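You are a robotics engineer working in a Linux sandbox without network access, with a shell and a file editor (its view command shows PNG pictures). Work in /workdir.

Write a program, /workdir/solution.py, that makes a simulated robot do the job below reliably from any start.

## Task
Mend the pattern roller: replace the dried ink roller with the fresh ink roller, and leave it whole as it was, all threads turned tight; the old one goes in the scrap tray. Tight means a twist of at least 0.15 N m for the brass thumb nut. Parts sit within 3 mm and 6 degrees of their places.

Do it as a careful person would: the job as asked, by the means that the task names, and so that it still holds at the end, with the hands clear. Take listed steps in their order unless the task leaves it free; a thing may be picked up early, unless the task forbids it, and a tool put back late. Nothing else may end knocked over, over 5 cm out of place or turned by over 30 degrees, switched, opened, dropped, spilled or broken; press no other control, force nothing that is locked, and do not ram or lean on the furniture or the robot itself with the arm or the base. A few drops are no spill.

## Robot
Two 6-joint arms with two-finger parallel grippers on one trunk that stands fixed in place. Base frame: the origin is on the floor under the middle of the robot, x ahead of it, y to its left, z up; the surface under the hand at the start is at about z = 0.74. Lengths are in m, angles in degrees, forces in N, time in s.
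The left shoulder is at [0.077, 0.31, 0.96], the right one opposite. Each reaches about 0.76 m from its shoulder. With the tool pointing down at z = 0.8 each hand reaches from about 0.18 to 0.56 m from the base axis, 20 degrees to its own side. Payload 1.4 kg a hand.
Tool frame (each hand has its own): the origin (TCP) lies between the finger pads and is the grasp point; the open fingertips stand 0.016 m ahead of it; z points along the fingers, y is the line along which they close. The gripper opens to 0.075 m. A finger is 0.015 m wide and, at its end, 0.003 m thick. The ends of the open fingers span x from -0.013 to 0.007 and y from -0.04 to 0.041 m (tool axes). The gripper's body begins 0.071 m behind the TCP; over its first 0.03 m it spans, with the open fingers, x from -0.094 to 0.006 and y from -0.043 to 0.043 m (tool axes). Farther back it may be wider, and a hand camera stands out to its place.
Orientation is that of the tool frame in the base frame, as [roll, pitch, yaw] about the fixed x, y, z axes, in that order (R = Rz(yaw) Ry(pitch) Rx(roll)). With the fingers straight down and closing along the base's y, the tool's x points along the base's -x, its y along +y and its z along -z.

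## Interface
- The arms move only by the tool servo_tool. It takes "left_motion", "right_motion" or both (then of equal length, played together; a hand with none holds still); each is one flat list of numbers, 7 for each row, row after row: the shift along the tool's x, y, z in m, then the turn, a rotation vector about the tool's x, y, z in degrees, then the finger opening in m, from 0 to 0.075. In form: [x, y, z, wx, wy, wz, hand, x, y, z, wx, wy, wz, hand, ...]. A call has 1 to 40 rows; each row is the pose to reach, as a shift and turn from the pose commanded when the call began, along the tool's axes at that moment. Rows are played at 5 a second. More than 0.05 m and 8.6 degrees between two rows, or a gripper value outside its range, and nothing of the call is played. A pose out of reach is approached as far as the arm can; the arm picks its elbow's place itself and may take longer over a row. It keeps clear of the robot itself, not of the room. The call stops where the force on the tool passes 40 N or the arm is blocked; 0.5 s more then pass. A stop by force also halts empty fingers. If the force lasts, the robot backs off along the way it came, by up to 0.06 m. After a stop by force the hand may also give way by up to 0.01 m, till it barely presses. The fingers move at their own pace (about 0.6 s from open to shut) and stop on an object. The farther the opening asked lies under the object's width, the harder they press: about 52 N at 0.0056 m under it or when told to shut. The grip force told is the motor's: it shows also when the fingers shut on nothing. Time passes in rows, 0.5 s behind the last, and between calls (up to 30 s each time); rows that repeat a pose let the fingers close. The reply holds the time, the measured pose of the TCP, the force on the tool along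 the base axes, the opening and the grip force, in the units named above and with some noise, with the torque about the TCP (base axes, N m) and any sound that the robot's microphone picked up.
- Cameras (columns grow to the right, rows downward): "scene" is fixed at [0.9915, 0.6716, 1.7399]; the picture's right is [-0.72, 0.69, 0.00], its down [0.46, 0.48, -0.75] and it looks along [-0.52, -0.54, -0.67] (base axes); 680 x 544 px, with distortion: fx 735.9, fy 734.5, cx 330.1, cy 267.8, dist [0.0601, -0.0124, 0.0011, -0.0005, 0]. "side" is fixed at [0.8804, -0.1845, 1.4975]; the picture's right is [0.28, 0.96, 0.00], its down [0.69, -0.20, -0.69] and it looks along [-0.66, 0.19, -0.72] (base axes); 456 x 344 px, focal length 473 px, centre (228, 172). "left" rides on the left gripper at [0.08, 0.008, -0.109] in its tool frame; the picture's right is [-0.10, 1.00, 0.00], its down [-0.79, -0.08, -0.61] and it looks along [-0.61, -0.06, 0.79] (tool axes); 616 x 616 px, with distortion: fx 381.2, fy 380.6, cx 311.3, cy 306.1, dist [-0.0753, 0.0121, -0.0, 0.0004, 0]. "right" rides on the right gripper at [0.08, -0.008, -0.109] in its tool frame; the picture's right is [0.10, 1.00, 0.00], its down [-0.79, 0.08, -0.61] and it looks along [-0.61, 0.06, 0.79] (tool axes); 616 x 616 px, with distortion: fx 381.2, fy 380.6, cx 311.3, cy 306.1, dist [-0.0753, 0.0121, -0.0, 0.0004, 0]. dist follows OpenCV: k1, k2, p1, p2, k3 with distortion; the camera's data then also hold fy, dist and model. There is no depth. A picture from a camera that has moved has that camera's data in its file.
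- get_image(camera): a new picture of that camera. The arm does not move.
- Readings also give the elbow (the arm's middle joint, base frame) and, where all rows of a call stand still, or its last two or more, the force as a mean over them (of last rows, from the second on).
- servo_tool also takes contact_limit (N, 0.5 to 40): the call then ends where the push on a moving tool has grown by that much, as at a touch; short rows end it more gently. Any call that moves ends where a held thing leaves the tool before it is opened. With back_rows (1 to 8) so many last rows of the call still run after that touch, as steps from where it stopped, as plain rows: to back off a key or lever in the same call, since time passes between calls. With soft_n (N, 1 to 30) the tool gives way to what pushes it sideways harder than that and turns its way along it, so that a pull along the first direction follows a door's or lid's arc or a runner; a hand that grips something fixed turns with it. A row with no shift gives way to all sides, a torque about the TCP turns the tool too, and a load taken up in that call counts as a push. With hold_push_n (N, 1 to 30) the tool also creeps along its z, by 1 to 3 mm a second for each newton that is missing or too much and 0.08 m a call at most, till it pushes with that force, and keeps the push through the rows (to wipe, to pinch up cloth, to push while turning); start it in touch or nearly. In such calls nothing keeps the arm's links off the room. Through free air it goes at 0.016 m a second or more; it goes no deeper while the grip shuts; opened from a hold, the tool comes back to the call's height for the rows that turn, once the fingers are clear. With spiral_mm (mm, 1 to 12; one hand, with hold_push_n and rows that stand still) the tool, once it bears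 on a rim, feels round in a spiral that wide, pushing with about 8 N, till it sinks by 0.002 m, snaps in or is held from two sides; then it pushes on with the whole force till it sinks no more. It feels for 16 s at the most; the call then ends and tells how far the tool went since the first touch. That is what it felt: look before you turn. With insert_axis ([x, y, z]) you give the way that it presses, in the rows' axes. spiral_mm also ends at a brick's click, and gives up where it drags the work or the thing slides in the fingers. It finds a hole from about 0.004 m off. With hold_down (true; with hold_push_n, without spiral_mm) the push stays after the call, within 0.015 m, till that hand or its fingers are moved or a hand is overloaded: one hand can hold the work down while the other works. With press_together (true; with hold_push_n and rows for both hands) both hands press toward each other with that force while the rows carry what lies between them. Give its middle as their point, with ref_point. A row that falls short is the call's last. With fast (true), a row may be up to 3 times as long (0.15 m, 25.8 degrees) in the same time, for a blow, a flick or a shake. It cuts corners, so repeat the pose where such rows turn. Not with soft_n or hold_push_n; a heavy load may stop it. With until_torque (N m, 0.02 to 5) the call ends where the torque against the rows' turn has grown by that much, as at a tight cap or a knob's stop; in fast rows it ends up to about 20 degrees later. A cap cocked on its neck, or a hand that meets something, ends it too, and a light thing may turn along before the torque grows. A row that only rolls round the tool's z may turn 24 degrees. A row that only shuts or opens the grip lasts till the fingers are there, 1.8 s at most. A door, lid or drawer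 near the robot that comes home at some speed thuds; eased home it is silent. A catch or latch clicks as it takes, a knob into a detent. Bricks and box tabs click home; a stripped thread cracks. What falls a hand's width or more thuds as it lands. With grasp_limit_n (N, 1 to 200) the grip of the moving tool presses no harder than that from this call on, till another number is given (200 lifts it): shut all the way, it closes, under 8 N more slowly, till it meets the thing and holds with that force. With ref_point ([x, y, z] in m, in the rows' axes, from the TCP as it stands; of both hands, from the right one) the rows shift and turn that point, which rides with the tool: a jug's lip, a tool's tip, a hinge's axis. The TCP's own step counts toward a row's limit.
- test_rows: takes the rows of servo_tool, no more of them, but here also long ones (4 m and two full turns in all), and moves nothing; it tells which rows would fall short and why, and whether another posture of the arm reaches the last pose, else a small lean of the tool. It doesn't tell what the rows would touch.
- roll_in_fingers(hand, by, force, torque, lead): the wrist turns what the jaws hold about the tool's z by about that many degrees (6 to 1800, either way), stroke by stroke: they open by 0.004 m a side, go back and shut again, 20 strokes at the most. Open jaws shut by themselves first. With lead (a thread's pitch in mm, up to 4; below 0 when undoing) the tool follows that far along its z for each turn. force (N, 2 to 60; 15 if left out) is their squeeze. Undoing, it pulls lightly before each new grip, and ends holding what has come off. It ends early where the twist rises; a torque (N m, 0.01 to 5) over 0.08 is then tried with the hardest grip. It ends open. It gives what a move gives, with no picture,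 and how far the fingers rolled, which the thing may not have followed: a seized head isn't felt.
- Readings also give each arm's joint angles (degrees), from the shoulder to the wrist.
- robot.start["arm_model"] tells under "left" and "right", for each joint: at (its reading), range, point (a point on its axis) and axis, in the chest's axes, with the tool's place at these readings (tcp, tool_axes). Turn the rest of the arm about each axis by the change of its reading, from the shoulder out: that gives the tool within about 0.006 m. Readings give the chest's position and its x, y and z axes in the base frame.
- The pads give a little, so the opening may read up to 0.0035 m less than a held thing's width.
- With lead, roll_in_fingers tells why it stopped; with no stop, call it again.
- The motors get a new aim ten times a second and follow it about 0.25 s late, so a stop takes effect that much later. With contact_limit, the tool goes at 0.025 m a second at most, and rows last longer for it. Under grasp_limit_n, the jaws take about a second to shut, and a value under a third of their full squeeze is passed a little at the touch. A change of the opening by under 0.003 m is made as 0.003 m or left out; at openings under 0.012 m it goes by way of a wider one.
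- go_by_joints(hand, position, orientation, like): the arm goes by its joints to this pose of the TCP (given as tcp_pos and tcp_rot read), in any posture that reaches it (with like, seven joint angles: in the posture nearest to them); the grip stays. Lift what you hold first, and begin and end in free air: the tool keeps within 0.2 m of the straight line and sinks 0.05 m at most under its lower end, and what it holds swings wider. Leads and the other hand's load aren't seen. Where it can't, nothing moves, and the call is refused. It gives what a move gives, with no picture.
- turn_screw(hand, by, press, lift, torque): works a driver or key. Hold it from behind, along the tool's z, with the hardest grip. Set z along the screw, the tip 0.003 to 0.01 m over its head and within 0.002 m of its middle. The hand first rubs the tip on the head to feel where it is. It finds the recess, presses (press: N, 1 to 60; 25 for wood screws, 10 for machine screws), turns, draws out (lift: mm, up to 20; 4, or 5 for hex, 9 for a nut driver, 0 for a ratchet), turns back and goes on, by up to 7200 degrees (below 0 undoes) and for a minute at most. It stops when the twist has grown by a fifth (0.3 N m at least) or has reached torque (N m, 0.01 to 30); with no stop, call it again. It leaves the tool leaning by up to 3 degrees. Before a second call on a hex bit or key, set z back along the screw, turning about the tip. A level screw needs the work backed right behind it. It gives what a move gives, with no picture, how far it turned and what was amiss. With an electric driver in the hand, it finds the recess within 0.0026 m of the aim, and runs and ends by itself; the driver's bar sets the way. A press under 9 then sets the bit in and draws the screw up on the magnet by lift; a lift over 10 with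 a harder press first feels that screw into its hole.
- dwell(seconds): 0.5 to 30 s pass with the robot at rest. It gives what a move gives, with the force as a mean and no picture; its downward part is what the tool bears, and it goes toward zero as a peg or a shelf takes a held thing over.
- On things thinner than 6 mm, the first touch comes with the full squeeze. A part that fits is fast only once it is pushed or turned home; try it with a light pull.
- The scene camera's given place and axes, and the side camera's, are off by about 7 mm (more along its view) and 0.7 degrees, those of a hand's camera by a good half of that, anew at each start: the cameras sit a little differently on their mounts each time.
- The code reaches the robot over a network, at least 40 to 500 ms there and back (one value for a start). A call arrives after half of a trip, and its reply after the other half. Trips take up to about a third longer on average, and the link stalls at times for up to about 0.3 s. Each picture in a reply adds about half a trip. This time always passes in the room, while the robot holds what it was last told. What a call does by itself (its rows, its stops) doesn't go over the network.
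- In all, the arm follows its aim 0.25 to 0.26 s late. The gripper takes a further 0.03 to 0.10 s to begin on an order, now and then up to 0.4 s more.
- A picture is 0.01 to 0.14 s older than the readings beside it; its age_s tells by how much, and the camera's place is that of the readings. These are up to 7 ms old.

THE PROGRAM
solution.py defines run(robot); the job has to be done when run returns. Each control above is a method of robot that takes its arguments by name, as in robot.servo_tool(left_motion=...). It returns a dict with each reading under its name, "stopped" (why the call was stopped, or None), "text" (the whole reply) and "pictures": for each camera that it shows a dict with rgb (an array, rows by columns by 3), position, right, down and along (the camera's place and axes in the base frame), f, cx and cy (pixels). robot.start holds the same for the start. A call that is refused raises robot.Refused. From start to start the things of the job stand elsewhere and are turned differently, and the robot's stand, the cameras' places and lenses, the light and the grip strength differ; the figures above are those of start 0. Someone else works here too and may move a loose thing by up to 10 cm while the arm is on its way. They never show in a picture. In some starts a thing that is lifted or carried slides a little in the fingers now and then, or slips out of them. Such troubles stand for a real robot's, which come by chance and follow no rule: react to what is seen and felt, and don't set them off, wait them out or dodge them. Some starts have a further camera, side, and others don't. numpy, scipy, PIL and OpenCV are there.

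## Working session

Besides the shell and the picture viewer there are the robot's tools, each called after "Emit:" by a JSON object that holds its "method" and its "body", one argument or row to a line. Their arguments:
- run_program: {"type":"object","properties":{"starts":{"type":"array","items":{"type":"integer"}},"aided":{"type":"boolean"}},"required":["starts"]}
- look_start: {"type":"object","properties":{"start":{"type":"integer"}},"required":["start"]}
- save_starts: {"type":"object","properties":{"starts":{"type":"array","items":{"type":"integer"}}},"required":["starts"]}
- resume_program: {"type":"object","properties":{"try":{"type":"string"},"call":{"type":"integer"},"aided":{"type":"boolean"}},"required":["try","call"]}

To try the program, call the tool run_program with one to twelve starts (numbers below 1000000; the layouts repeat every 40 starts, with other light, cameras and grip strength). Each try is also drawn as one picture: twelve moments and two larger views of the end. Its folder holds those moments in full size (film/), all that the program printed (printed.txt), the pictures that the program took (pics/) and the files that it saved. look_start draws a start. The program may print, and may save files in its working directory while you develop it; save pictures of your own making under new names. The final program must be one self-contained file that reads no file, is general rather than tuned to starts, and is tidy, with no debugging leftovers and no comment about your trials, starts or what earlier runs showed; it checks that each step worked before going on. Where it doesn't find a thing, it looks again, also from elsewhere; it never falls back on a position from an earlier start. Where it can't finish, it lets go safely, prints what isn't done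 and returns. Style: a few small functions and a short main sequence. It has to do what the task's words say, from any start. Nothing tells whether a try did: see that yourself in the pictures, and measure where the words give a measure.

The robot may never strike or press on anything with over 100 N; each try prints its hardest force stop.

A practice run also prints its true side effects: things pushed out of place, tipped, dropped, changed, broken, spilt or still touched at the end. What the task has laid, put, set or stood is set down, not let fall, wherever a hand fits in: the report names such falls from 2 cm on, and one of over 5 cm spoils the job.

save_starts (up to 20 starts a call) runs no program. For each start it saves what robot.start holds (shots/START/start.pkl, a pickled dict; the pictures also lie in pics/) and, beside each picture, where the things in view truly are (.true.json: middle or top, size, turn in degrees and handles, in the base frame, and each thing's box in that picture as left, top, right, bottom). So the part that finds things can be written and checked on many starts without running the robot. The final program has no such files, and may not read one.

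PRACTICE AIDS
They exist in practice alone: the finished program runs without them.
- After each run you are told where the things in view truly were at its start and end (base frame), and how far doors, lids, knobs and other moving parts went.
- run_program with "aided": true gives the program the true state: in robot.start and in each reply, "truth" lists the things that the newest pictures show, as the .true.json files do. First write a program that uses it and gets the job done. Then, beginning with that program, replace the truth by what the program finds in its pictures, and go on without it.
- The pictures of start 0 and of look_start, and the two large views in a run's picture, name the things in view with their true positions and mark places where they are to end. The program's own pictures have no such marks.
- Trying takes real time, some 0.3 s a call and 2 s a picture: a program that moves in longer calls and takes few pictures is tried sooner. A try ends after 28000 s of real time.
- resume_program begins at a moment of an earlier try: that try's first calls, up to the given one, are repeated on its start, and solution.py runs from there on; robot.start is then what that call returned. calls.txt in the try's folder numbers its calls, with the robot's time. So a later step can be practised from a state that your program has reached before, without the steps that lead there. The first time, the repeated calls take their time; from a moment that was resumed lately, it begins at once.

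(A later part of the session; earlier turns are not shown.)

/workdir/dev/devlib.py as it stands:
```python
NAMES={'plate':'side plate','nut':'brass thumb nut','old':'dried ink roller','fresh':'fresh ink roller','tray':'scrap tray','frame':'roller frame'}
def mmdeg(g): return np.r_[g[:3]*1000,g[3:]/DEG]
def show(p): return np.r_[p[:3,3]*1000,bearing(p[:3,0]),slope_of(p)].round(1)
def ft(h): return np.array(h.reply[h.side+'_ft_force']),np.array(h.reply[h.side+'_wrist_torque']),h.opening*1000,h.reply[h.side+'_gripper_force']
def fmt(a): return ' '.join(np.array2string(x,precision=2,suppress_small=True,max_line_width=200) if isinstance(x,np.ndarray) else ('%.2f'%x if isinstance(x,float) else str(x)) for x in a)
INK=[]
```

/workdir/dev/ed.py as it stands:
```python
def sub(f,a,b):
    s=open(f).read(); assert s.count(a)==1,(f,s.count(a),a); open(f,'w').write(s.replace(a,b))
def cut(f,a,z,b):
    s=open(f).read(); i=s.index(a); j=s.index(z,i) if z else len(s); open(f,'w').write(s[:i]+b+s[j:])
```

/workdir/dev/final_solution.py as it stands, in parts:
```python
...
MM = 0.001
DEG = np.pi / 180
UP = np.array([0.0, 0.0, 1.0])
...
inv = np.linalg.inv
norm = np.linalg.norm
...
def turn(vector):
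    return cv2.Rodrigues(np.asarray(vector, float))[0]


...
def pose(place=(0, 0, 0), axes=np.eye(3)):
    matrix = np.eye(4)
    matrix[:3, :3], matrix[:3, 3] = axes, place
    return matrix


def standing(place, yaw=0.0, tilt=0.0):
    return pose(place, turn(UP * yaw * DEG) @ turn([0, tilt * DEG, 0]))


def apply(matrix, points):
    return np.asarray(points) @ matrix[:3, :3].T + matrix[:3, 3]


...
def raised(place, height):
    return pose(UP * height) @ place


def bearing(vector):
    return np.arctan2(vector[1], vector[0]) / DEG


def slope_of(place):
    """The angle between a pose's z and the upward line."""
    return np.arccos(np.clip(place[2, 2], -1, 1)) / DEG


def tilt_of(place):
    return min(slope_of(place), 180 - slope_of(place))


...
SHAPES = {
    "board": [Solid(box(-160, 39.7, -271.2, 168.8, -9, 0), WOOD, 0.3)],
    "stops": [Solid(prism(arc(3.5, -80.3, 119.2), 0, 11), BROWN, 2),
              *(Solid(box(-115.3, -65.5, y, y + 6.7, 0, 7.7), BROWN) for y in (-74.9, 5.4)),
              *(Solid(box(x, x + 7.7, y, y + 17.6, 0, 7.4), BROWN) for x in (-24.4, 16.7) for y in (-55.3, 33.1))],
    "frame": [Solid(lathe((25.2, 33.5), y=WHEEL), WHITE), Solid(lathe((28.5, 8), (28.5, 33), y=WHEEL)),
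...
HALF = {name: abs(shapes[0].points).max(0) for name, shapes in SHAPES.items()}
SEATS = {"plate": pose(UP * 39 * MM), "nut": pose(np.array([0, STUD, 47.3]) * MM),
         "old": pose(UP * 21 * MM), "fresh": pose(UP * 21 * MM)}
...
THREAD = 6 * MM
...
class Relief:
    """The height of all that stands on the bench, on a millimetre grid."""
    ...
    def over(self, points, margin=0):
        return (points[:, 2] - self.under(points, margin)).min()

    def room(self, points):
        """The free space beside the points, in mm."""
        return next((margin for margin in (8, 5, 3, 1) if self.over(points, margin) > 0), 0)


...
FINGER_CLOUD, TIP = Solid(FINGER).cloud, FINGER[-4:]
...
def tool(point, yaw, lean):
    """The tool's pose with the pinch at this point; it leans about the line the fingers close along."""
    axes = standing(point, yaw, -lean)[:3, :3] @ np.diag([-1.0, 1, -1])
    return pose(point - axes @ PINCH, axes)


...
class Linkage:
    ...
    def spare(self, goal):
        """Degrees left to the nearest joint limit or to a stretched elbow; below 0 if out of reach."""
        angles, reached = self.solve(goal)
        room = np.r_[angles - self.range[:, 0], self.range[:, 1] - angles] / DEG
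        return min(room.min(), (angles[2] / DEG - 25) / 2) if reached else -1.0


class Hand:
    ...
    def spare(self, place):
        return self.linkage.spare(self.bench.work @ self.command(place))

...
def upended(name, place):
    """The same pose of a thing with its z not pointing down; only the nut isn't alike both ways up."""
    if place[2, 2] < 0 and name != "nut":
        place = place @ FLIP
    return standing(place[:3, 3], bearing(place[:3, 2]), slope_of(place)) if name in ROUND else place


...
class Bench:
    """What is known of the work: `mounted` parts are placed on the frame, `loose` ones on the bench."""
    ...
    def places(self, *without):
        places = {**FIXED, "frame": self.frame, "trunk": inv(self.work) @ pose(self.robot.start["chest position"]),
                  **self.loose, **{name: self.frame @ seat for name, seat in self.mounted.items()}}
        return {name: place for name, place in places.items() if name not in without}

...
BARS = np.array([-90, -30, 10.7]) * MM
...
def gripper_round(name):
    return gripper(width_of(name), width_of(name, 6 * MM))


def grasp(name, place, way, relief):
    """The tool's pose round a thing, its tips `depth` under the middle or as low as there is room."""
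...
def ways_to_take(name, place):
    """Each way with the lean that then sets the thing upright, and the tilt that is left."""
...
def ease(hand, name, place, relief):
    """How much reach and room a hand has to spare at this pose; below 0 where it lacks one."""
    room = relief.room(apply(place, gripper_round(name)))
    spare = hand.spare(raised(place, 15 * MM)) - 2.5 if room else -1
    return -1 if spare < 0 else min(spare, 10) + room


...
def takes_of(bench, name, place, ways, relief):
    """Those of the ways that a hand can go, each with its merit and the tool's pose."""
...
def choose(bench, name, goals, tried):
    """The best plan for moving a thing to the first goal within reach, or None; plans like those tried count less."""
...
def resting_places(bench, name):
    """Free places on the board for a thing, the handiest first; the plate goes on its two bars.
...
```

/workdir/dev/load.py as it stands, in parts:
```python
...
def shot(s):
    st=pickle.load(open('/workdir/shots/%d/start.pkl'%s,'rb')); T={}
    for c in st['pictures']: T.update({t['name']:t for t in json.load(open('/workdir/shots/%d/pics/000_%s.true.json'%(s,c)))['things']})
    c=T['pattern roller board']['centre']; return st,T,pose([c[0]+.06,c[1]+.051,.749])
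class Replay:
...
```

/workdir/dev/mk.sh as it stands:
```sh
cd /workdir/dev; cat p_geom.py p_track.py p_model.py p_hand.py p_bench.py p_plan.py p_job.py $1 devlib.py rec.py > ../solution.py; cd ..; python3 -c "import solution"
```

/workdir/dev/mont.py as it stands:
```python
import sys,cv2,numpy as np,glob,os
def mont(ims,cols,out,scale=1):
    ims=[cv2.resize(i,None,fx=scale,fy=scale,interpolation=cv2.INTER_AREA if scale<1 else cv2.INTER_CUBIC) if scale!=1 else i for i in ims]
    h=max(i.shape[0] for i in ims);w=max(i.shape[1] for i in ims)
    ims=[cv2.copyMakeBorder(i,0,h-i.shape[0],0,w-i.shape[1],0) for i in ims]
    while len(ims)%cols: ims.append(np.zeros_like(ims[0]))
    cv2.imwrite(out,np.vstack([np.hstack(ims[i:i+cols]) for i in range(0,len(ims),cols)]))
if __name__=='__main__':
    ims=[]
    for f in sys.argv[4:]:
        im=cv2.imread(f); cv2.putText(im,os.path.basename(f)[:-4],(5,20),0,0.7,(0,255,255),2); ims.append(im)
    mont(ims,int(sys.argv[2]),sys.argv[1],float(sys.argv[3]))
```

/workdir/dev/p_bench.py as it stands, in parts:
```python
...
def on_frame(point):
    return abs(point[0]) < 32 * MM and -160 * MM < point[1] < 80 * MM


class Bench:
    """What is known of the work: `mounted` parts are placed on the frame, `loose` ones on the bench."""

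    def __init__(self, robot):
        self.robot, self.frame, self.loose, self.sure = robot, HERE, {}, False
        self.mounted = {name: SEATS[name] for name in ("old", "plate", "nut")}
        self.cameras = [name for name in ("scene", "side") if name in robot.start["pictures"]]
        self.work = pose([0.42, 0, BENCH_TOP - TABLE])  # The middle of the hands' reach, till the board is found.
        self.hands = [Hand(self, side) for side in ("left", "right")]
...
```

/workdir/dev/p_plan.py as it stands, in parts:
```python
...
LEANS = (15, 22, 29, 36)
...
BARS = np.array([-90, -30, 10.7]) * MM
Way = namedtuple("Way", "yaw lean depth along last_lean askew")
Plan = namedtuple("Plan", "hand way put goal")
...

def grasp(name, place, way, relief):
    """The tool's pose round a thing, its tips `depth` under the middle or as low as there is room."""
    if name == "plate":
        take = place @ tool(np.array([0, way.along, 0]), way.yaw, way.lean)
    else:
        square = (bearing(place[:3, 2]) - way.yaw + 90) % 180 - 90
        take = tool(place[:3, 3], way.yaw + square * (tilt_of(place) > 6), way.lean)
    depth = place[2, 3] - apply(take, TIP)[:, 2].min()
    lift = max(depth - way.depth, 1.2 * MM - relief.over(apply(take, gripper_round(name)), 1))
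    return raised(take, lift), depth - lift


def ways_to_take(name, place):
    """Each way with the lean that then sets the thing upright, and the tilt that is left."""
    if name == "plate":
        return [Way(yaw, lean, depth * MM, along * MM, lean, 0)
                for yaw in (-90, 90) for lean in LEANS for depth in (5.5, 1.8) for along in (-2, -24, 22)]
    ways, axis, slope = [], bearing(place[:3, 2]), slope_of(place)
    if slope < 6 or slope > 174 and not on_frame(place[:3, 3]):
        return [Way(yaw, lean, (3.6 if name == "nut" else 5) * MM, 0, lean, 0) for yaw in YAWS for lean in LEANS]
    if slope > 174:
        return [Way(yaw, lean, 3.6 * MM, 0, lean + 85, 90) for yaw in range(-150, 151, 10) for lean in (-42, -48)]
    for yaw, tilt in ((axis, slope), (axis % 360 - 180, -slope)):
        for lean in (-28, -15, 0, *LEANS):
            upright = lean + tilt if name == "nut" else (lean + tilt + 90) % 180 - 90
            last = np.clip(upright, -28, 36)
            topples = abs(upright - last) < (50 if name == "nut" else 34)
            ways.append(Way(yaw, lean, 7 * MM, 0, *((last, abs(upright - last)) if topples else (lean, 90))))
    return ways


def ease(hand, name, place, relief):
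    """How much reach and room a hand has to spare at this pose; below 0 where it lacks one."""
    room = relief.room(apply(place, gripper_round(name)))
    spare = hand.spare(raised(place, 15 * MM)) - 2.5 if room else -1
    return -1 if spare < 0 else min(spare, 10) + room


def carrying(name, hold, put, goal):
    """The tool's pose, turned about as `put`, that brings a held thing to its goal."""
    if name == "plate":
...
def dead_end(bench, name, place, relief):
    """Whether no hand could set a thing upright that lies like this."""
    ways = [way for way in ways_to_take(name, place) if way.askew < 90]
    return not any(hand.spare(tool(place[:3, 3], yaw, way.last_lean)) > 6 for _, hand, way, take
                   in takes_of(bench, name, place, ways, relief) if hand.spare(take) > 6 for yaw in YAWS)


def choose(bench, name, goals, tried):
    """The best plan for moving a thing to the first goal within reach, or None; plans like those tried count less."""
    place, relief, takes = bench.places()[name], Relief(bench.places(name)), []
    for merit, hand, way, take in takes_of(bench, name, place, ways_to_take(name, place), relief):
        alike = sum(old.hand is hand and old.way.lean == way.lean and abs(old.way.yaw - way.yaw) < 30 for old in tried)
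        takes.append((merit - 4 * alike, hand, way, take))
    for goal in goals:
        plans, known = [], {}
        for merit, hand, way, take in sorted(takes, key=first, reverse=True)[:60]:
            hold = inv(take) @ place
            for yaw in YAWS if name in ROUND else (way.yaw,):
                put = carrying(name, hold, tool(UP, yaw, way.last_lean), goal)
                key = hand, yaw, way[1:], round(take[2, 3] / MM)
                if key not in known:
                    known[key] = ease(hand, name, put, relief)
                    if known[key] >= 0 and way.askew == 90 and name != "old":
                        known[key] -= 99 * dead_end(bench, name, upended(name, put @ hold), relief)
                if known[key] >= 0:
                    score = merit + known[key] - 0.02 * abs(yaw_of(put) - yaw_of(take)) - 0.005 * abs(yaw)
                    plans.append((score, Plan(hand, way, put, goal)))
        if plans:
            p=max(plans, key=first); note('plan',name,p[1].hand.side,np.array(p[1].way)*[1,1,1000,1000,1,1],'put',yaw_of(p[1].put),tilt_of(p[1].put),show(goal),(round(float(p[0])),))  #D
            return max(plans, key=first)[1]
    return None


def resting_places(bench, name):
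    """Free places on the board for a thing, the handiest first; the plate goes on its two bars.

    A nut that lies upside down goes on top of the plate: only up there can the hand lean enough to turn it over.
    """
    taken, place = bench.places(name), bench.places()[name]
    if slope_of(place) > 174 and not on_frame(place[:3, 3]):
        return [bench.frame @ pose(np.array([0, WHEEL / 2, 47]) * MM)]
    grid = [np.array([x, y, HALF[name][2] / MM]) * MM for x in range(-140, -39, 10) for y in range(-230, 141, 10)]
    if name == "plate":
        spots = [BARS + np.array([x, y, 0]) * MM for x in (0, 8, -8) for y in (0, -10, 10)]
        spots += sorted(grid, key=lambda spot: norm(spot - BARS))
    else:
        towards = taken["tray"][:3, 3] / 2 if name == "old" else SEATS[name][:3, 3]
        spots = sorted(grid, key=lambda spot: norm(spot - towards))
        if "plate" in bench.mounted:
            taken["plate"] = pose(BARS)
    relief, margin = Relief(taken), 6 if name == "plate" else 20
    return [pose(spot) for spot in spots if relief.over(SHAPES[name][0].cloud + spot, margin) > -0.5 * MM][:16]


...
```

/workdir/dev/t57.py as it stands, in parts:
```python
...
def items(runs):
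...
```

View /workdir/v/m.png

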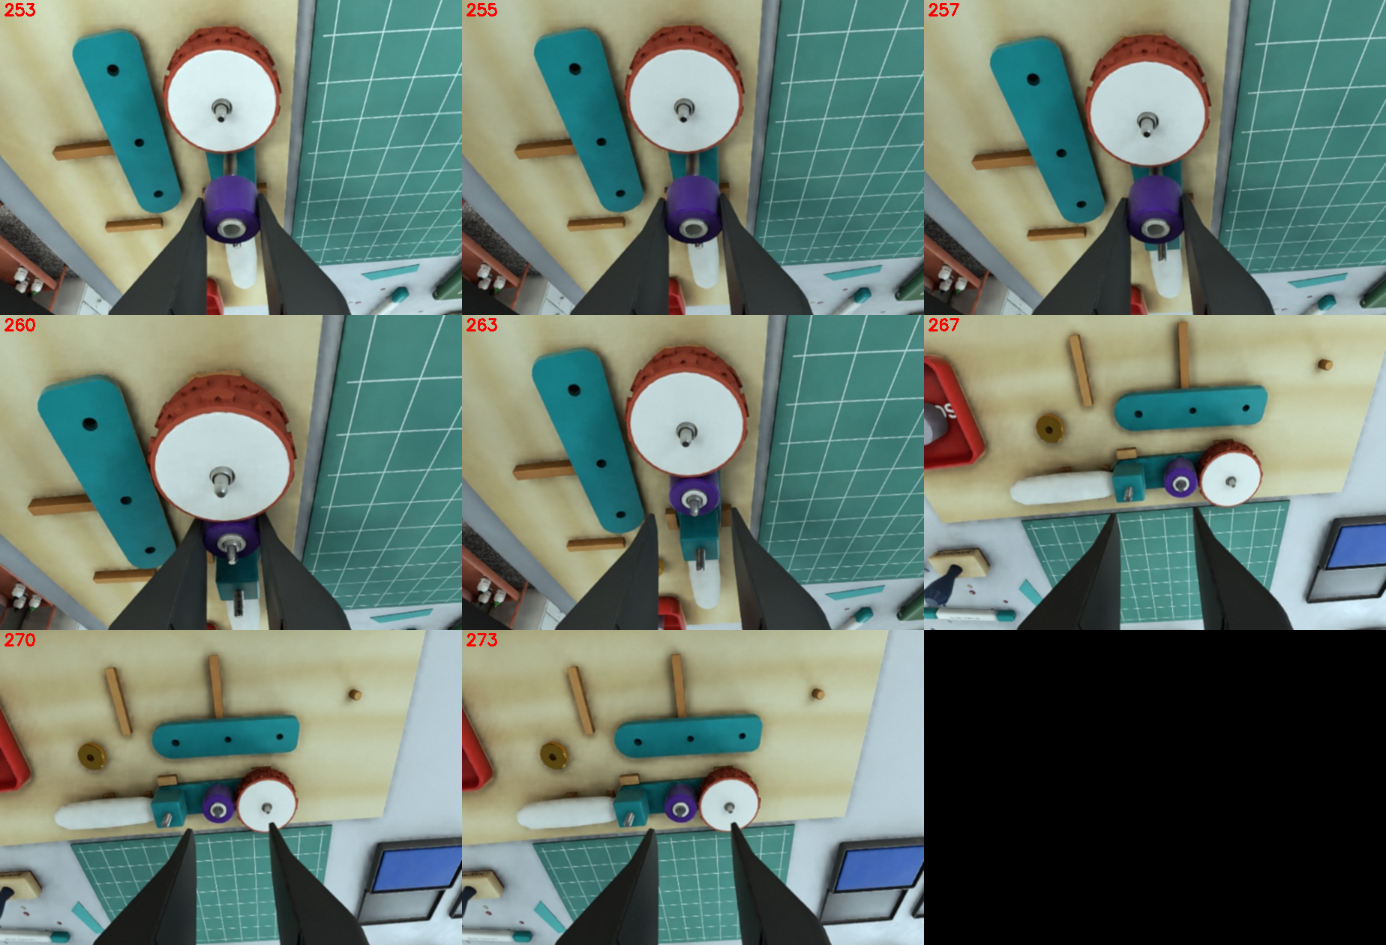

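```bash
cd /workdir/dev; ls ../shots | tr '\n' ' '; cat > t62.py <<'E'
from load import *
st,T,W=shot(3)
b=Bench(Replay(st)); b.work=W
for h in b.hands: h.sent=b.work@h.read
b.mounted={'fresh':SEATS['fresh']}
b.loose={'tray':pose(np.array([-75,-216,12])*MM),'nut':pose(np.array([-50,-109,5])*MM)}
for tilt in (0,8,12,14,16):
    p=standing(np.array([-54,12,8])*MM,-2,tilt); b.loose['plate']=p
    rel=Relief(b.places('plate'))
    print(tilt,show(p),rel.over(apply(p,SHAPES['plate'][0].cloud))*1000)
    n=0
    for way in ways_to_take('plate',p):
        take,depth=grasp('plate',p,way,rel)
        e=[ease(h,'plate',take,rel) for h in b.hands]
        if tilt==14 and way.depth>3*MM: print('  ',way[:4],round(depth*1000,1),np.round(e,1),rel.room(apply(take,gripper_round('plate'))),[round(h.spare(raised(take,15*MM)),1) for h in b.hands])
        n+=depth>1.5*MM and max(e)>=0
    print(' ok',n, choose(b,'plate',resting_places(b,'plate'),[]) is not None)
E
python3 t62.py
```

```text
0 1 10 11 12 13 14 15 16 17 18 19 2 20 21 22 23 24 25 26 27 28 29 3 30 31 32 33 34 35 36 37 38 39 4 5 6 7 8 9 0 [-54.  12.   8.  -2.   0.] 0.21321087440077763
 ok 16 True
8 [-54.  12.   8.  -2.   8.] 2.1738023326569564
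 ok 16 True
12 [-54.  12.   8.  -2.  12.] 1.7389701447144335
 ok 12 True
14 [-54.  12.   8.  -2.  14.] 1.2183624915773272
   (-90, 15, 0.0055, -0.002) -0.8 [11 -1] 1 [np.float64(38.4), -1.0]
   (-90, 15, 0.0055, -0.024) -1.0 [15 -1] 5 [np.float64(36.4), -1.0]
   (-90, 15, 0.0055, 0.022) -26.4 [11 -1] 1 [np.float64(39.4), -1.0]
   (-90, 22, 0.0055, -0.002) -6.5 [11 -1] 1 [np.float64(40.9), -1.0]
   (-90, 22, 0.0055, -0.024) -2.4 [15 -1] 5 [np.float64(39.4), -1.0]
   (-90, 22, 0.0055, 0.022) -26.6 [11 -1] 1 [np.float64(41.8), -1.0]
   (-90, 29, 0.0055, -0.002) -11.0 [11 -1] 1 [np.float64(43.3), -1.0]
   (-90, 29, 0.0055, -0.024) -0.7 [11 -1] 1 [np.float64(42.3), -1.0]
   (-90, 29, 0.0055, 0.022) -26.8 [11 -1] 1 [np.float64(44.0), -1.0]
   (-90, 36, 0.0055, -0.002) -12.6 [11 -1] 1 [np.float64(45.7), -1.0]
   (-90, 36, 0.0055, -0.024) 0.7 [11 -1] 1 [np.float64(45.0), -1.0]
   (-90, 36, 0.0055, 0.022) -25.0 [11 -1] 1 [np.float64(43.4), -1.0]
   (90, 15, 0.0055, -0.002) -1.8 [-1 11] 1 [-1.0, np.float64(24.7)]
   (90, 15, 0.0055, -0.024) 0.8 [-1 13] 3 [-1.0, np.float64(28.1)]
   (90, 15, 0.0055, 0.022) -25.6 [-1 11] 1 [-1.0, np.float64(19.3)]
   (90, 22, 0.0055, -0.002) 0.8 [-1 11] 1 [-1.0, np.float64(29.8)]
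   (90, 22, 0.0055, -0.024) -1.7 [-1 11] 1 [-1.0, np.float64(32.5)]
   (90, 22, 0.0055, 0.022) -24.6 [-1 11] 1 [-1.0, np.float64(25.3)]
   (90, 29, 0.0055, -0.002) 0.8 [-1 13] 3 [-1.0, np.float64(34.3)]
   (90, 29, 0.0055, -0.024) -8.4 [-1 11] 1 [-1.0, np.float64(36.5)]
   (90, 29, 0.0055, 0.022) -23.7 [-1 11] 1 [-1.0, np.float64(30.5)]
   (90, 36, 0.0055, -0.002) 0.8 [-1 13] 3 [-1.0, np.float64(38.4)]
   (90, 36, 0.0055, -0.024) -6.4 [-1 13] 3 [-1.0, np.float64(40.4)]
   (90, 36, 0.0055, 0.022) -25.1 [-1 11] 1 [-1.0, np.float64(35.0)]
 ok 0 False
16 [-54.  12.   8.  -2.  16.] 0.7060172191130574
 ok 0 False
```

```bash
cd /workdir/dev; cat > t63.py <<'E'
# how often a dropped part lies where no plan is found
from load import *
from scipy.optimize import minimize
import sys
def dense(name):
    P=SHAPES[name][0].points; r=np.random.default_rng(0); w=r.dirichlet([.3]*3,1500); return np.vstack([P,np.einsum('nk,nkc->nc',w,P[r.integers(len(P),size=(1500,3))])])
D={n:dense(n) for n in('plate','nut','old','fresh')}
def rest(name,rel,x,y,yaw,tilt0=0):
    base=standing([x,y,0],yaw,tilt0)
    def z(t):
        p=pose(base[:3,3],turn([t[0]*DEG,t[1]*DEG,0])@base[:3,:3]); return -rel.over(apply(p,D[name])),p
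    r=minimize(lambda t:z(t)[0]*1000+1e-3*norm(t),[0,0],method='Nelder-Mead',options=dict(initial_simplex=[[0,0],[5,0],[0,5]],xatol=.2,fatol=.02))
    h,p=z(r.x); return raised(p,h),norm(r.x)
def bench(s,name,stage):
    st,T,W=shot(s); b=Bench(Replay(st)); b.work=W
    for h in b.hands: h.sent=b.work@h.read
    b.loose={'tray':pose(np.array([-75,-216,12])*MM),'nut':pose(np.array([-50,-109,5])*MM),'plate':pose(BARS)}
    b.mounted={'fresh':SEATS['fresh']} if name in('plate','nut') else {}
    if name=='nut': b.mounted['plate']=SEATS['plate']; del b.loose['plate']
    b.loose.pop(name,None); return b
def cases(name,n,seed=0):
    r=np.random.default_rng(seed); B={s:bench(s,name,0) for s in(3,0,21,38,14,10)}; RL={s:Relief(b.places()) for s,b in B.items()}
    while n:
        s=r.choice(list(B)); b=B[s]; rel=RL[s]
        if name=='plate': p,t=rest(name,rel,r.uniform(-100,10)*MM,r.normal(-10,20)*MM,r.normal(0,14))
        else: p,t=rest(name,rel,r.uniform(-90,50)*MM,r.uniform(-170,100)*MM,r.uniform(0,360),r.choice([0,90] if name!='nut' else [0,0,180,180,90]))
        if t>(45 if name=='plate' else 30): continue
        if name!='plate' and p[2,3]>25*MM: continue
        b.loose[name]=upended(name,p); n-=1
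        yield s,b,b.loose[name]
def plan_for(b,name):
    goals={'old':[pose(b.loose['tray'][:3,3]+UP*5*MM)]}.get(name) or [raised(SEATS[name],THREAD*(name=='nut'))]
    d=choose(b,name,goals,[]) if slope_of(b.places()[name])<6 or name=='old' else None
    return d or choose(b,name,resting_places(b,name),[])
if __name__=='__main__':
    name=sys.argv[1]; bad=0; N=int(sys.argv[2])
    for s,b,p in cases(name,N):
        if plan_for(b,name) is None: bad+=1; print(s,show(p),round(bearing(p[:3,2])),flush=True)
    print(name,'no plan',bad,'of',N)
E
(timeout 560 python3 t63.py plate 150 > o1 2>&1 &); timeout 560 python3 t63.py nut 120 > o2 2>&1; sleep 5; cat o1 o2
```

```text
14 [-67.   10.9  10.1  -1.8  27.5] -2
21 [-28.4 -30.2  27.4  -4.1  16. ] -139
21 [ 4.4  8.7 48.4 -0.7 24.7] 16
38 [-62.1  13.3   8.7  11.   21.8] 11
0 [ 5.5 18.  44.1 18.1 26.6] -2
0 [  7.4 -16.   49.5  -9.3  36.7] 0
3 [-62.1  22.9   7.9  12.8  18.3] 13
38 [-45.   45.9   6.8  -6.7  14. ] -7
14 [-45.4 -23.    6.4   9.5  12.2] 9
38 [-65.   17.2   8.9  14.   22.3] 14
14 [-60.1 -24.1   9.   -6.6  16.9] -1
38 [-55.2 -10.1   7.8  10.8  18.1] 11
38 [-47.6 -22.8   7.1  10.3  15.1] 10
21 [ 7.3 30.  43.6 15.5 31.2] -1
38 [-42.8 -17.9   6.9  10.3  14.2] -170
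0 [  4.  -22.1  49.2  11.6  41.7] 18
14 [-24.  -19.7  26.1 -18.5  32.9] -159
0 [-36.5   5.4  22.4  16.   20.9] 139
21 [-57.4   1.3   6.8  -0.2  14. ] 0
10 [-41.9  20.3   8.5   2.3  20.7] -178
0 [-34.9 -31.6   9.1   6.5  23.4] -174
21 [-67.4 -24.2  10.2  -4.4  20.5] 2
3 [-64.3  28.5   7.4  26.3  16.4] 26
0 [-57.6  20.2   7.9  -2.3  18.2] -2
plate no plan 24 of 150
0 [ 37.8  -6.2  11.9 -97.4  90. ] -97
38 [ 40.9  50.3   4.9  -2.  173.2] 178
10 [ 49.3  86.2   0.7   0.5 151.6] -179
21 [ -2.3  89.   11.9 133.   90. ] 133
10 [-23.9  76.4  11.9 -84.3  90. ] -84
10 [ -72.2 -150.1   11.9   25.3   90. ] 25
10 [ 26.9 -66.9   6.8 -73.7  16.3] -74
21 [ -30.   -55.6    9.4 -153.1  153.7] 27
14 [ -28.5  -11.1    5.  -134.2  180. ] 46
0 [ 34.4   0.5   5.  -51.7 180. ] 128
14 [-34.2 -90.6  11.9  99.8  90. ] 100
14 [ 36.  -49.1   7.5  -0.6 155.2] 179
21 [ -31.6  -65.8   11.9 -140.    90. ] -140
0 [ -29.9 -133.1    5.    58.9  180. ] -121
21 [-67.   16.1   9.7  62.9 151.4] -117
14 [ -85.7 -152.2   11.9 -170.    90. ] 10
0 [ 29.3   5.6   5.  -81.3 180. ] 99
21 [  41.9   46.6   11.2 -135.5  100.8] 45
21 [ -31.8 -120.7   11.9  -78.5   90. ] -78
0 [  28.4 -133.1    5.    89.1  180. ] -91
14 [ 31.7 -51.7   9.  -10.8 156.3] 169
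nut no plan 21 of 120
```

```bash
cd /workdir/dev; cat > e7.py <<'E'
from ed import *
f='p_plan.py'
sub(f,'''Way = namedtuple("Way", "yaw lean depth along last_lean askew")''','''Way = namedtuple("Way", "yaw lean depth along last_lean askew roll", defaults=[0])''')
sub(f,'''    if name == "plate":
        take = place @ tool(np.array([0, way.along, 0]), way.yaw, way.lean)
    else:
        square = (bearing(place[:3, 2]) - way.yaw + 90) % 180 - 90
        take = tool(place[:3, 3], way.yaw + square * (tilt_of(place) > 6), way.lean)
    depth = place[2, 3] - apply(take, TIP)[:, 2].min()
''','''    if name == "plate":
        place = place @ standing((0, way.along, 0), 0, way.roll)
        take = place @ tool(np.zeros(3), way.yaw, way.lean)
    else:
        square = (bearing(place[:3, 2]) - way.yaw + 90) % 180 - 90
        take = tool(place[:3, 3], way.yaw + square * (tilt_of(place) > 6), way.lean)
    sag = max(HALF[name][0] * np.sin(abs(way.roll) * DEG) - HALF[name][2], 0)
    depth = place[2, 3] - sag - apply(take, TIP)[:, 2].min()
''')
sub(f,'''        return [Way(yaw, lean, depth * MM, along * MM, lean, 0)
                for yaw in (-90, 90) for lean in LEANS for depth in (5.5, 1.8) for along in (-2, -24, 22)]
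''','''        level = np.clip(np.arctan2(place[2, 0], place[2, 2]) / DEG, -28, 28)
        return [Way(yaw, lean, depth * MM, along * MM, lean, abs(roll) + 30 * (lean <= 0), roll)
                for yaw in (-90, 90) for lean in (*LEANS, 0, -15) for depth in (5.5, 1.8)
                for along in (-2, -24, 22, -44, 42) for roll in {0, level * (abs(level) > 6)}]
''')
sub(f,'''        return [Way(yaw, lean, (3.6 if name == "nut" else 5) * MM, 0, lean, 0) for yaw in YAWS for lean in LEANS]
''','''        return [Way(yaw, lean, (3.6 if name == "nut" else 5) * MM, 0, lean, 30 * (lean <= 0))
                for yaw in YAWS for lean in (*LEANS, 0, -15)]
''')
E
python3 e7.py; (timeout 570 python3 t63.py plate 150 > o1 2>&1 &); timeout 570 python3 t63.py nut 120 > o2 2>&1; sleep 5; cat o1 o2
```

```text
Traceback (most recent call last):
  File "/workdir/dev/t63.py", line 38, in <module>
    if plan_for(b,name) is None: bad+=1; print(s,show(p),round(bearing(p[:3,2])),flush=True)
       ~~~~~~~~^^^^^^^^
  File "/workdir/dev/t63.py", line 34, in plan_for
    return d or choose(b,name,resting_places(b,name),[])
                ~~~~~~^^^^^^^^^^^^^^^^^^^^^^^^^^^^^^^^^^
  File "p_plan.py", line 106, in choose
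    p=max(plans, key=first); note('plan',name,p[1].hand.side,np.array(p[1].way)*[1,1,1000,1000,1,1],'put',yaw_of(p[1].put),tilt_of(p[1].put),show(goal),(round(float(p[0])),))  #D
                                                             ~~~~~~~~~~~~~~~~~~^~~~~~~~~~~~~~~~~~~~
ValueError: operands could not be broadcast together with shapes (7,) (6,) 
Traceback (most recent call last):
  File "/workdir/dev/t63.py", line 38, in <module>
    if plan_for(b,name) is None: bad+=1; print(s,show(p),round(bearing(p[:3,2])),flush=True)
       ~~~~~~~~^^^^^^^^
  File "/workdir/dev/t63.py", line 34, in plan_for
    return d or choose(b,name,resting_places(b,name),[])
                ~~~~~~^^^^^^^^^^^^^^^^^^^^^^^^^^^^^^^^^^
  File "p_plan.py", line 106, in choose
    p=max(plans, key=first); note('plan',name,p[1].hand.side,np.array(p[1].way)*[1,1,1000,1000,1,1],'put',yaw_of(p[1].put),tilt_of(p[1].put),show(goal),(round(float(p[0])),))  #D
                                                             ~~~~~~~~~~~~~~~~~~^~~~~~~~~~~~~~~~~~~~
ValueError: operands could not be broadcast together with shapes (7,) (6,) 
```

```bash
cd /workdir/dev; sed -i 's/\[1,1,1000,1000,1,1\]/[1,1,1000,1000,1,1,1]/' p_plan.py; (timeout 570 python3 t63.py plate 150 > o1 2>&1 &); time timeout 570 python3 t63.py nut 120 > o2 2>&1; sleep 45; cat o1 o2
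```

```text
14 [-67.   10.9  10.1  -1.8  27.5] -2
21 [ 4.4  8.7 48.4 -0.7 24.7] 16
38 [-62.1  13.3   8.7  11.   21.8] 11
0 [  7.4 -16.   49.5  -9.3  36.7] 0
3 [-62.1  22.9   7.9  12.8  18.3] 13
38 [-65.   17.2   8.9  14.   22.3] 14
38 [-55.2 -10.1   7.8  10.8  18.1] 11
21 [ 7.3 30.  43.6 15.5 31.2] -1
38 [-42.8 -17.9   6.9  10.3  14.2] -170
0 [  4.  -22.1  49.2  11.6  41.7] 18
10 [-41.9  20.3   8.5   2.3  20.7] -178
0 [-34.9 -31.6   9.1   6.5  23.4] -174
0 [-57.6  20.2   7.9  -2.3  18.2] -2
plate no plan 13 of 150
0 [ 37.8  -6.2  11.9 -97.4  90. ] -97
38 [ 40.9  50.3   4.9  -2.  173.2] 178
10 [ 49.3  86.2   0.7   0.5 151.6] -179
21 [ -2.3  89.   11.9 133.   90. ] 133
10 [-23.9  76.4  11.9 -84.3  90. ] -84
10 [ -72.2 -150.1   11.9   25.3   90. ] 25
10 [ 26.9 -66.9   6.8 -73.7  16.3] -74
21 [ -30.   -55.6    9.4 -153.1  153.7] 27
14 [ -28.5  -11.1    5.  -134.2  180. ] 46
0 [ 34.4   0.5   5.  -51.7 180. ] 128
14 [-34.2 -90.6  11.9  99.8  90. ] 100
14 [ 36.  -49.1   7.5  -0.6 155.2] 179
21 [ -31.6  -65.8   11.9 -140.    90. ] -140
0 [ -29.9 -133.1    5.    58.9  180. ] -121
21 [-67.   16.1   9.7  62.9 151.4] -117
14 [ -85.7 -152.2   11.9 -170.    90. ] 10
0 [ 29.3   5.6   5.  -81.3 180. ] 99
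21 [  41.9   46.6   11.2 -135.5  100.8] 45
21 [ -31.8 -120.7   11.9  -78.5   90. ] -78
0 [  28.4 -133.1    5.    89.1  180. ] -91
14 [ 31.7 -51.7   9.  -10.8 156.3] 169
nut no plan 21 of 120
real	1m59.837s
user	1m57.741s
sys	0m0.443s
```

```bash
cd /workdir/dev; cat > t64.py <<'E'
from t63 import *
import collections
name=sys.argv[1]; want=set(map(int,sys.argv[2:]))
bad={'plate':[(14,-67,10.9,-1.8),(38,-62.1,13.3,11),(3,-62.1,22.9,12.8),(38,-55.2,-10.1,10.8),(38,-42.8,-17.9,10.3),(10,-41.9,20.3,2.3),(0,-34.9,-31.6,6.5),(0,-57.6,20.2,-2.3),(21,4.4,8.7,-.7)]}
for s,b,p in cases(name,150 if name=='plate' else 120):
    if name=='plate' and not any(s==k[0] and abs(p[0,3]*1000-k[1])<.1 and abs(p[1,3]*1000-k[2])<.1 for k in bad[name]): continue
    if name=='nut' and (slope_of(p)<6 or plan_for(b,name)): continue
    rel=Relief(b.places(name)); C=collections.Counter(); best=-99
    for way in ways_to_take(name,p):
        take,depth=grasp(name,p,way,rel); best=max(best,depth*1000)
        if depth<=1.5*MM: C['depth']+=1; continue
        if not rel.room(apply(take,gripper_round(name))): C['room']+=1; continue
        if max(ease(h,name,take,rel) for h in b.hands)<0: C['reach']+=1; continue
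        C['ok']+=1
    print(s,show(p),round(bearing(p[:3,2])),dict(C),round(best,1),len(list(takes_of(b,name,p,ways_to_take(name,p),rel))),flush=True)
E
(python3 t64.py plate > o1 2>&1 &) ; python3 t64.py nut > o2 2>&1; cat o1 o2
```

```text
14 [-67.   10.9  10.1  -1.8  27.5] -2 {'depth': 144, 'ok': 94, 'reach': 2} 4.5 94
21 [ 4.4  8.7 48.4 -0.7 24.7] 16 {'reach': 148, 'ok': 64, 'depth': 28} 5.5 64
38 [-62.1  13.3   8.7  11.   21.8] 11 {'depth': 144, 'ok': 96} 4.6 104
3 [-62.1  22.9   7.9  12.8  18.3] 13 {'depth': 154, 'ok': 82, 'reach': 4} 4.7 82
38 [-55.2 -10.1   7.8  10.8  18.1] 11 {'depth': 176, 'ok': 64} 4.7 67
38 [-42.8 -17.9   6.9  10.3  14.2] -170 {'depth': 240} 0.3 0
10 [-41.9  20.3   8.5   2.3  20.7] -178 {'depth': 240} -0.5 0
0 [-34.9 -31.6   9.1   6.5  23.4] -174 {'depth': 240} -9.1 0
0 [-57.6  20.2   7.9  -2.3  18.2] -2 {'depth': 194, 'ok': 44, 'reach': 2} 4.7 44
0 [ 37.8  -6.2  11.9 -97.4  90. ] -97 {'depth': 14} -30.0 0
38 [ 40.9  50.3   4.9  -2.  173.2] 178 {'depth': 9, 'reach': 4, 'ok': 1} 4.8 2
10 [ 49.3  86.2   0.7   0.5 151.6] -179 {'depth': 4, 'reach': 6, 'ok': 4} 7.0 6
21 [ -2.3  89.   11.9 133.   90. ] 133 {'depth': 14} -16.3 0
10 [-23.9  76.4  11.9 -84.3  90. ] -84 {'depth': 14} -16.5 0
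10 [ -72.2 -150.1   11.9   25.3   90. ] 25 {'depth': 12, 'reach': 2} 7.0 0
10 [ 26.9 -66.9   6.8 -73.7  16.3] -74 {'depth': 14} -28.4 0
21 [ -30.   -55.6    9.4 -153.1  153.7] 27 {'depth': 14} -17.9 0
14 [ -28.5  -11.1    5.  -134.2  180. ] 46 {'depth': 62} -35.5 0
0 [ 34.4   0.5   5.  -51.7 180. ] 128 {'depth': 93, 'reach': 3} 3.6 0
14 [-34.2 -90.6  11.9  99.8  90. ] 100 {'depth': 14} -22.4 0
14 [ 36.  -49.1   7.5  -0.6 155.2] 179 {'depth': 6, 'reach': 6, 'ok': 2} 6.3 3
21 [ -31.6  -65.8   11.9 -140.    90. ] -140 {'depth': 14} -17.3 0
0 [ -29.9 -133.1    5.    58.9  180. ] -121 {'depth': 62} -24.3 0
21 [-67.   16.1   9.7  62.9 151.4] -117 {'ok': 13, 'depth': 1} 7.0 17
14 [ -85.7 -152.2   11.9 -170.    90. ] 10 {'depth': 14} -8.2 0
0 [ 29.3   5.6   5.  -81.3 180. ] 99 {'depth': 62} -22.6 0
21 [  41.9   46.6   11.2 -135.5  100.8] 45 {'depth': 14} -18.3 0
21 [ -31.8 -120.7   11.9  -78.5   90. ] -78 {'depth': 14} -23.3 0
0 [  28.4 -133.1    5.    89.1  180. ] -91 {'depth': 56, 'reach': 6} 3.6 0
14 [ 31.7 -51.7   9.  -10.8 156.3] 169 {'depth': 7, 'reach': 6, 'ok': 1} 7.0 1
```

```bash
cd /workdir/dev; cp bak6/p_plan.py p_plan.py; sed -i 's/\[1,1,1000,1000,1,1\]/[1,1,1000,1000,1,1,1]/' p_plan.py; cat > e7.py <<'E'
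from ed import *
f='p_plan.py'
sub(f,'''Way = namedtuple("Way", "yaw lean depth along last_lean askew")''','''ON_SIDE, ANYHOW = 90, 120
Way = namedtuple("Way", "yaw lean depth along last_lean askew roll", defaults=[0])''')
sub(f,'''    if name == "plate":
        take = place @ tool(np.array([0, way.along, 0]), way.yaw, way.lean)
    else:
        square = (bearing(place[:3, 2]) - way.yaw + 90) % 180 - 90
        take = tool(place[:3, 3], way.yaw + square * (tilt_of(place) > 6), way.lean)
    depth = place[2, 3] - apply(take, TIP)[:, 2].min()
''','''    if name == "plate":
        place = place @ standing((0, way.along, 0), 0, way.roll)
        take = place @ tool(np.zeros(3), way.yaw, way.lean)
    else:
        square = (bearing(place[:3, 2]) - way.yaw + 90) % 180 - 90
        take = tool(place[:3, 3], way.yaw + square * (tilt_of(place) > 6 and way.askew < ANYHOW), way.lean)
    depth = place[2, 3] - max(sag(way) - HALF[name][2], 0) - apply(take, TIP)[:, 2].min()
''')
sub(f,'''def grasp(name''','''def sag(way):
    """How much lower the plate's one long edge lies than its middle, where the hand is rolled against it."""
    return HALF["plate"][0] * np.sin(abs(way.roll) * DEG)


def grasp(name''')
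cut(f,'def ways_to_take','def ease(','''def ways_to_take(name, place):
    """Each way with the lean that then sets the thing upright, and the tilt that is left.

    A round thing that can't be set upright in one go is left `ON_SIDE`; one that is hemmed in is taken `ANYHOW`.
    """
    if name == "plate":
        level = np.clip(np.arctan2(place[2, 0], place[2, 2]) / DEG, -28, 28)
        return [Way(yaw, lean, depth * MM, along * MM, lean, 2 * abs(roll) + 30 * (lean <= 0), roll)
                for yaw in (-90, 90) for lean in (*LEANS, 0, -15) for depth in (5.5, 1.8)
                for along in (-2, -24, 22, -44, 42) for roll in {0, level, level - 10, level + 10}]
    axis, slope = bearing(place[:3, 2]), slope_of(place)
    if slope > 174 and on_top(place):
        return [Way(yaw, lean, 3.6 * MM, 0, lean + 85, ON_SIDE) for yaw in range(-150, 151, 10) for lean in (-42, -48)]
    ways = [Way(yaw, lean, (3.6 if name == "nut" else 5) * MM, 0, lean, 30 * (lean <= 0))
            for yaw in YAWS for lean in (*LEANS, 0, -15)]
    if tilt_of(place) < 6:
        return ways
    ways = [way._replace(askew=way.askew + ANYHOW) for way in ways]
    for yaw, tilt in ((axis, slope), (axis % 360 - 180, -slope)):
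        for lean in (-28, -15, 0, *LEANS):
            upright = lean + tilt if name == "nut" else (lean + tilt + 90) % 180 - 90
            last = np.clip(upright, -28, 36)
            topples = abs(upright - last) < (50 if name == "nut" else 34)
            ways.append(Way(yaw, lean, 7 * MM, 0, *((last, abs(upright - last)) if topples else (lean, ON_SIDE))))
    return ways


''')
sub(f,'''    ways = [way for way in ways_to_take(name, place) if way.askew < 90]
    return not any(hand.spare(tool(place[:3, 3], yaw, way.last_lean)) > 6 for _, hand, way, take
                   in takes_of(bench, name, place, ways, relief) if hand.spare(take) > 6 for yaw in YAWS)
''','''    takes = takes_of(bench, name, place, [way for way in ways_to_take(name, place) if way.askew < ON_SIDE], relief)
    return tilt_of(place) > 45 and not any(hand.spare(tool(place[:3, 3], yaw, way.last_lean)) > 6
                                           for _, hand, way, take in takes if hand.spare(take) > 6 for yaw in YAWS)
''')
sub(f,'''Whether no hand could set a thing upright that lies like this.''','''Whether a thing lies on its side so that no hand could set it upright.''')
sub(f,'''        for merit, hand, way, take in sorted(takes, key=first, reverse=True)[:60]:
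            hold = inv(take) @ place
''','''        for count, (merit, hand, way, take) in enumerate(sorted(takes, key=first, reverse=True)):
            if plans and count >= 60:
                break
            hold, end = inv(take) @ place, raised(goal @ standing((0, 0, 0), 0, -way.roll), sag(way))
''')
sub(f,'tool(UP, yaw, way.last_lean), goal)','tool(UP, yaw, way.last_lean), end)')
sub(f,'way.askew == 90 and','way.askew >= ON_SIDE and')
sub(f,'Plan(hand, way, put, goal)))','Plan(hand, way, put, end)))')
sub(f,'if slope_of(place) > 174 and not on_frame(place[:3, 3]):\n        return [bench','if slope_of(place) > 174 and not on_top(place):\n        return [bench')
sub('p_bench.py','''class Bench:''','''def on_top(place):
    return on_frame(place[:3, 3]) and place[2, 3] > 30 * MM


class Bench:''')
E
python3 e7.py; (timeout 570 python3 t63.py plate 150 > o1 2>&1 &); time timeout 570 python3 t63.py nut 120 > o2 2>&1; cat o1 o2
```

```text
10 [ 26.9 -66.9   6.8 -73.7  16.3] -74
14 [ -28.5  -11.1    5.  -134.2  180. ] 46
0 [ 34.4   0.5   5.  -51.7 180. ] 128
0 [ 29.3   5.6   5.  -81.3 180. ] 99
nut no plan 4 of 120
real	3m6.603s
user	3m4.764s
sys	0m0.492s
```

```bash
cd /workdir/dev; (timeout 570 python3 t63.py fresh 120 > o2 2>&1 &); sleep 300; cat o1; echo; cat o2
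```

```text
0 [-34.9 -31.6   9.1   6.5  23.4] -174
plate no plan 1 of 150

fresh no plan 0 of 120
```

```bash
cd /workdir/dev; cat o1 o2; cat p_plan.py | sed -n 1,150p; grep -n "holds(" p_*.py
```

```text
0 [-34.9 -31.6   9.1   6.5  23.4] -174
plate no plan 1 of 150
fresh no plan 0 of 120
# ---------------------------------------------------------------- choosing how to take and to put

LEANS = (15, 22, 29, 36)
YAWS = range(-150, 151, 20)
BARS = np.array([-90, -30, 10.7]) * MM
ON_SIDE, ANYHOW = 90, 120
Way = namedtuple("Way", "yaw lean depth along last_lean askew roll", defaults=[0])
Plan = namedtuple("Plan", "hand way put goal")


def gripper_round(name):
    return gripper(width_of(name), width_of(name, 6 * MM))


def sag(way):
    """How much lower the plate's one long edge lies than its middle, where the hand is rolled against it."""
    return HALF["plate"][0] * np.sin(abs(way.roll) * DEG)


def grasp(name, place, way, relief):
    """The tool's pose round a thing, its tips `depth` under the middle or as low as there is room."""
    if name == "plate":
        place = place @ standing((0, way.along, 0), 0, way.roll)
        take = place @ tool(np.zeros(3), way.yaw, way.lean)
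    else:
        square = (bearing(place[:3, 2]) - way.yaw + 90) % 180 - 90
        take = tool(place[:3, 3], way.yaw + square * (tilt_of(place) > 6 and way.askew < ANYHOW), way.lean)
    depth = place[2, 3] - max(sag(way) - HALF[name][2], 0) - apply(take, TIP)[:, 2].min()
    lift = max(depth - way.depth, 1.2 * MM - relief.over(apply(take, gripper_round(name)), 1))
    return raised(take, lift), depth - lift


def ways_to_take(name, place):
    """Each way with the lean that then sets the thing upright, and the tilt that is left.

    A round thing that can't be set upright in one go is left `ON_SIDE`; one that is hemmed in is taken `ANYHOW`.
    """
    if name == "plate":
        level = np.clip(np.arctan2(place[2, 0], place[2, 2]) / DEG, -28, 28)
        return [Way(yaw, lean, depth * MM, along * MM, lean, 2 * abs(roll) + 30 * (lean <= 0), roll)
                for yaw in (-90, 90) for lean in (*LEANS, 0, -15) for depth in (5.5, 1.8)
                for along in (-2, -24, 22, -44, 42) for roll in {0, level, level - 10, level + 10}]
    axis, slope = bearing(place[:3, 2]), slope_of(place)
    if slope > 174 and on_top(place):
        return [Way(yaw, lean, 3.6 * MM, 0, lean + 85, ON_SIDE) for yaw in range(-150, 151, 10) for lean in (-42, -48)]
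    ways = [Way(yaw, lean, (3.6 if name == "nut" else 5) * MM, 0, lean, 30 * (lean <= 0))
            for yaw in YAWS for lean in (*LEANS, 0, -15)]
    if tilt_of(place) < 6:
        return ways
    ways = [way._replace(askew=way.askew + ANYHOW) for way in ways]
    for yaw, tilt in ((axis, slope), (axis % 360 - 180, -slope)):
        for lean in (-28, -15, 0, *LEANS):
            upright = lean + tilt if name == "nut" else (lean + tilt + 90) % 180 - 90
            last = np.clip(upright, -28, 36)
            topples = abs(upright - last) < (50 if name == "nut" else 34)
            ways.append(Way(yaw, lean, 7 * MM, 0, *((last, abs(upright - last)) if topples else (lean, ON_SIDE))))
    return ways


def ease(hand, name, place, relief):
    """How much reach and room a hand has to spare at this pose; below 0 where it lacks one."""
    room = relief.room(apply(place, gripper_round(name)))
    spare = hand.spare(raised(place, 15 * MM)) - 2.5 if room else -1
    return -1 if spare < 0 else min(spare, 10) + room


def carrying(name, hold, put, goal):
    """The tool's pose, turned about as `put`, that brings a held thing to its goal."""
    if name == "plate":
        return goal @ inv(hold)
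    axis = upended(name, put @ hold)[:3, 2]
    axes = turn(np.cross(axis, UP) * (axis[2] > 0.98)) @ put[:3, :3]
    place = pose(goal[:3, 3] - axes @ hold[:3, 3], axes)
    return raised(place, goal[2, 3] - HALF[name][2] - apply(place @ hold, SHAPES[name][0].points)[:, 2].min())


def takes_of(bench, name, place, ways, relief):
    """Those of the ways that a hand can go, each with its merit and the tool's pose."""
    for way in ways:
        take, depth = grasp(name, place, way, relief)
        for hand in bench.hands if depth > 1.5 * MM else ():
            merit = ease(hand, name, take, relief)
            if merit >= 0 and not bench.hidden(raised(take, 40 * MM) @ hand.mount, place[None, :3, 3]):
                merit += (2 * depth - abs(way.along) / 2) / MM - abs(way.lean - 15) / 4 - way.askew / 2
                yield merit, hand, way, take


def dead_end(bench, name, place, relief):
    """Whether a thing lies on its side so that no hand could set it upright."""
    takes = takes_of(bench, name, place, [way for way in ways_to_take(name, place) if way.askew < ON_SIDE], relief)
    return tilt_of(place) > 45 and not any(hand.spare(tool(place[:3, 3], yaw, way.last_lean)) > 6
                                           for _, hand, way, take in takes if hand.spare(take) > 6 for yaw in YAWS)


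def choose(bench, name, goals, tried):
    """The best plan for moving a thing to the first goal within reach, or None; plans like those tried count less."""
    place, relief, takes = bench.places()[name], Relief(bench.places(name)), []
    for merit, hand, way, take in takes_of(bench, name, place, ways_to_take(name, place), relief):
        alike = sum(old.hand is hand and old.way.lean == way.lean and abs(old.way.yaw - way.yaw) < 30 for old in tried)
        takes.append((merit - 4 * alike, hand, way, take))
    for goal in goals:
        plans, known = [], {}
        for count, (merit, hand, way, take) in enumerate(sorted(takes, key=first, reverse=True)):
            if plans and count >= 60:
                break
            hold, end = inv(take) @ place, raised(goal @ standing((0, 0, 0), 0, -way.roll), sag(way))
            for yaw in YAWS if name in ROUND else (way.yaw,):
                put = carrying(name, hold, tool(UP, yaw, way.last_lean), end)
                key = hand, yaw, way[1:], round(take[2, 3] / MM)
                if key not in known:
                    known[key] = ease(hand, name, put, relief)
                    if known[key] >= 0 and way.askew >= ON_SIDE and name != "old":
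                        known[key] -= 99 * dead_end(bench, name, upended(name, put @ hold), relief)
                if known[key] >= 0:
                    score = merit + known[key] - 0.02 * abs(yaw_of(put) - yaw_of(take)) - 0.005 * abs(yaw)
                    plans.append((score, Plan(hand, way, put, end)))
        if plans:
            p=max(plans, key=first); note('plan',name,p[1].hand.side,np.array(p[1].way)*[1,1,1000,1000,1,1,1],'put',yaw_of(p[1].put),tilt_of(p[1].put),show(goal),(round(float(p[0])),))  #D
            return max(plans, key=first)[1]
    return None


def resting_places(bench, name):
    """Free places on the board for a thing, the handiest first; the plate goes on its two bars.

    A nut that lies upside down goes on top of the plate: only up there can the hand lean enough to turn it over.
    """
    taken, place = bench.places(name), bench.places()[name]
    if slope_of(place) > 174 and not on_top(place):
        return [bench.frame @ pose(np.array([0, WHEEL / 2, 47]) * MM)]
    grid = [np.array([x, y, HALF[name][2] / MM]) * MM for x in range(-140, -39, 10) for y in range(-230, 141, 10)]
    if name == "plate":
        spots = [BARS + np.array([x, y, 0]) * MM for x in (0, 8, -8) for y in (0, -10, 10)]
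        spots += sorted(grid, key=lambda spot: norm(spot - BARS))
    else:
        towards = taken["tray"][:3, 3] / 2 if name == "old" else SEATS[name][:3, 3]
        spots = sorted(grid, key=lambda spot: norm(spot - towards))
        if "plate" in bench.mounted:
            taken["plate"] = pose(BARS)
    relief, margin = Relief(taken), 6 if name == "plate" else 20
    return [pose(spot) for spot in spots if relief.over(SHAPES[name][0].cloud + spot, margin) > -0.5 * MM][:16]


def choose_strokes(bench):
    """The hand, lean and range of yaws that turn the nut farthest at a stroke."""
    point, relief, options = bench.places()["nut"][:3, 3] + UP * 8 * MM, Relief(bench.places("nut")), []
    for hand in bench.hands:
        for lean in LEANS:
            yaws = [yaw for yaw in range(-120, 121, 10) if hand.spare(tool(point, yaw, lean)) > 5
                    and relief.room(apply(tool(point, yaw, lean), BODY_CLOUD)) > 5]
p_hand.py:132:    def holds(self, name):
p_hand.py:166:        if self.load and not self.holds(self.load):
p_job.py:190:    if not hand.holds(name):
p_job.py:417:        return self.hand.holds("nut")
p_job.py:448:            done = not hand.holds("nut") or turns < 0 and not free and height < 1.5
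```

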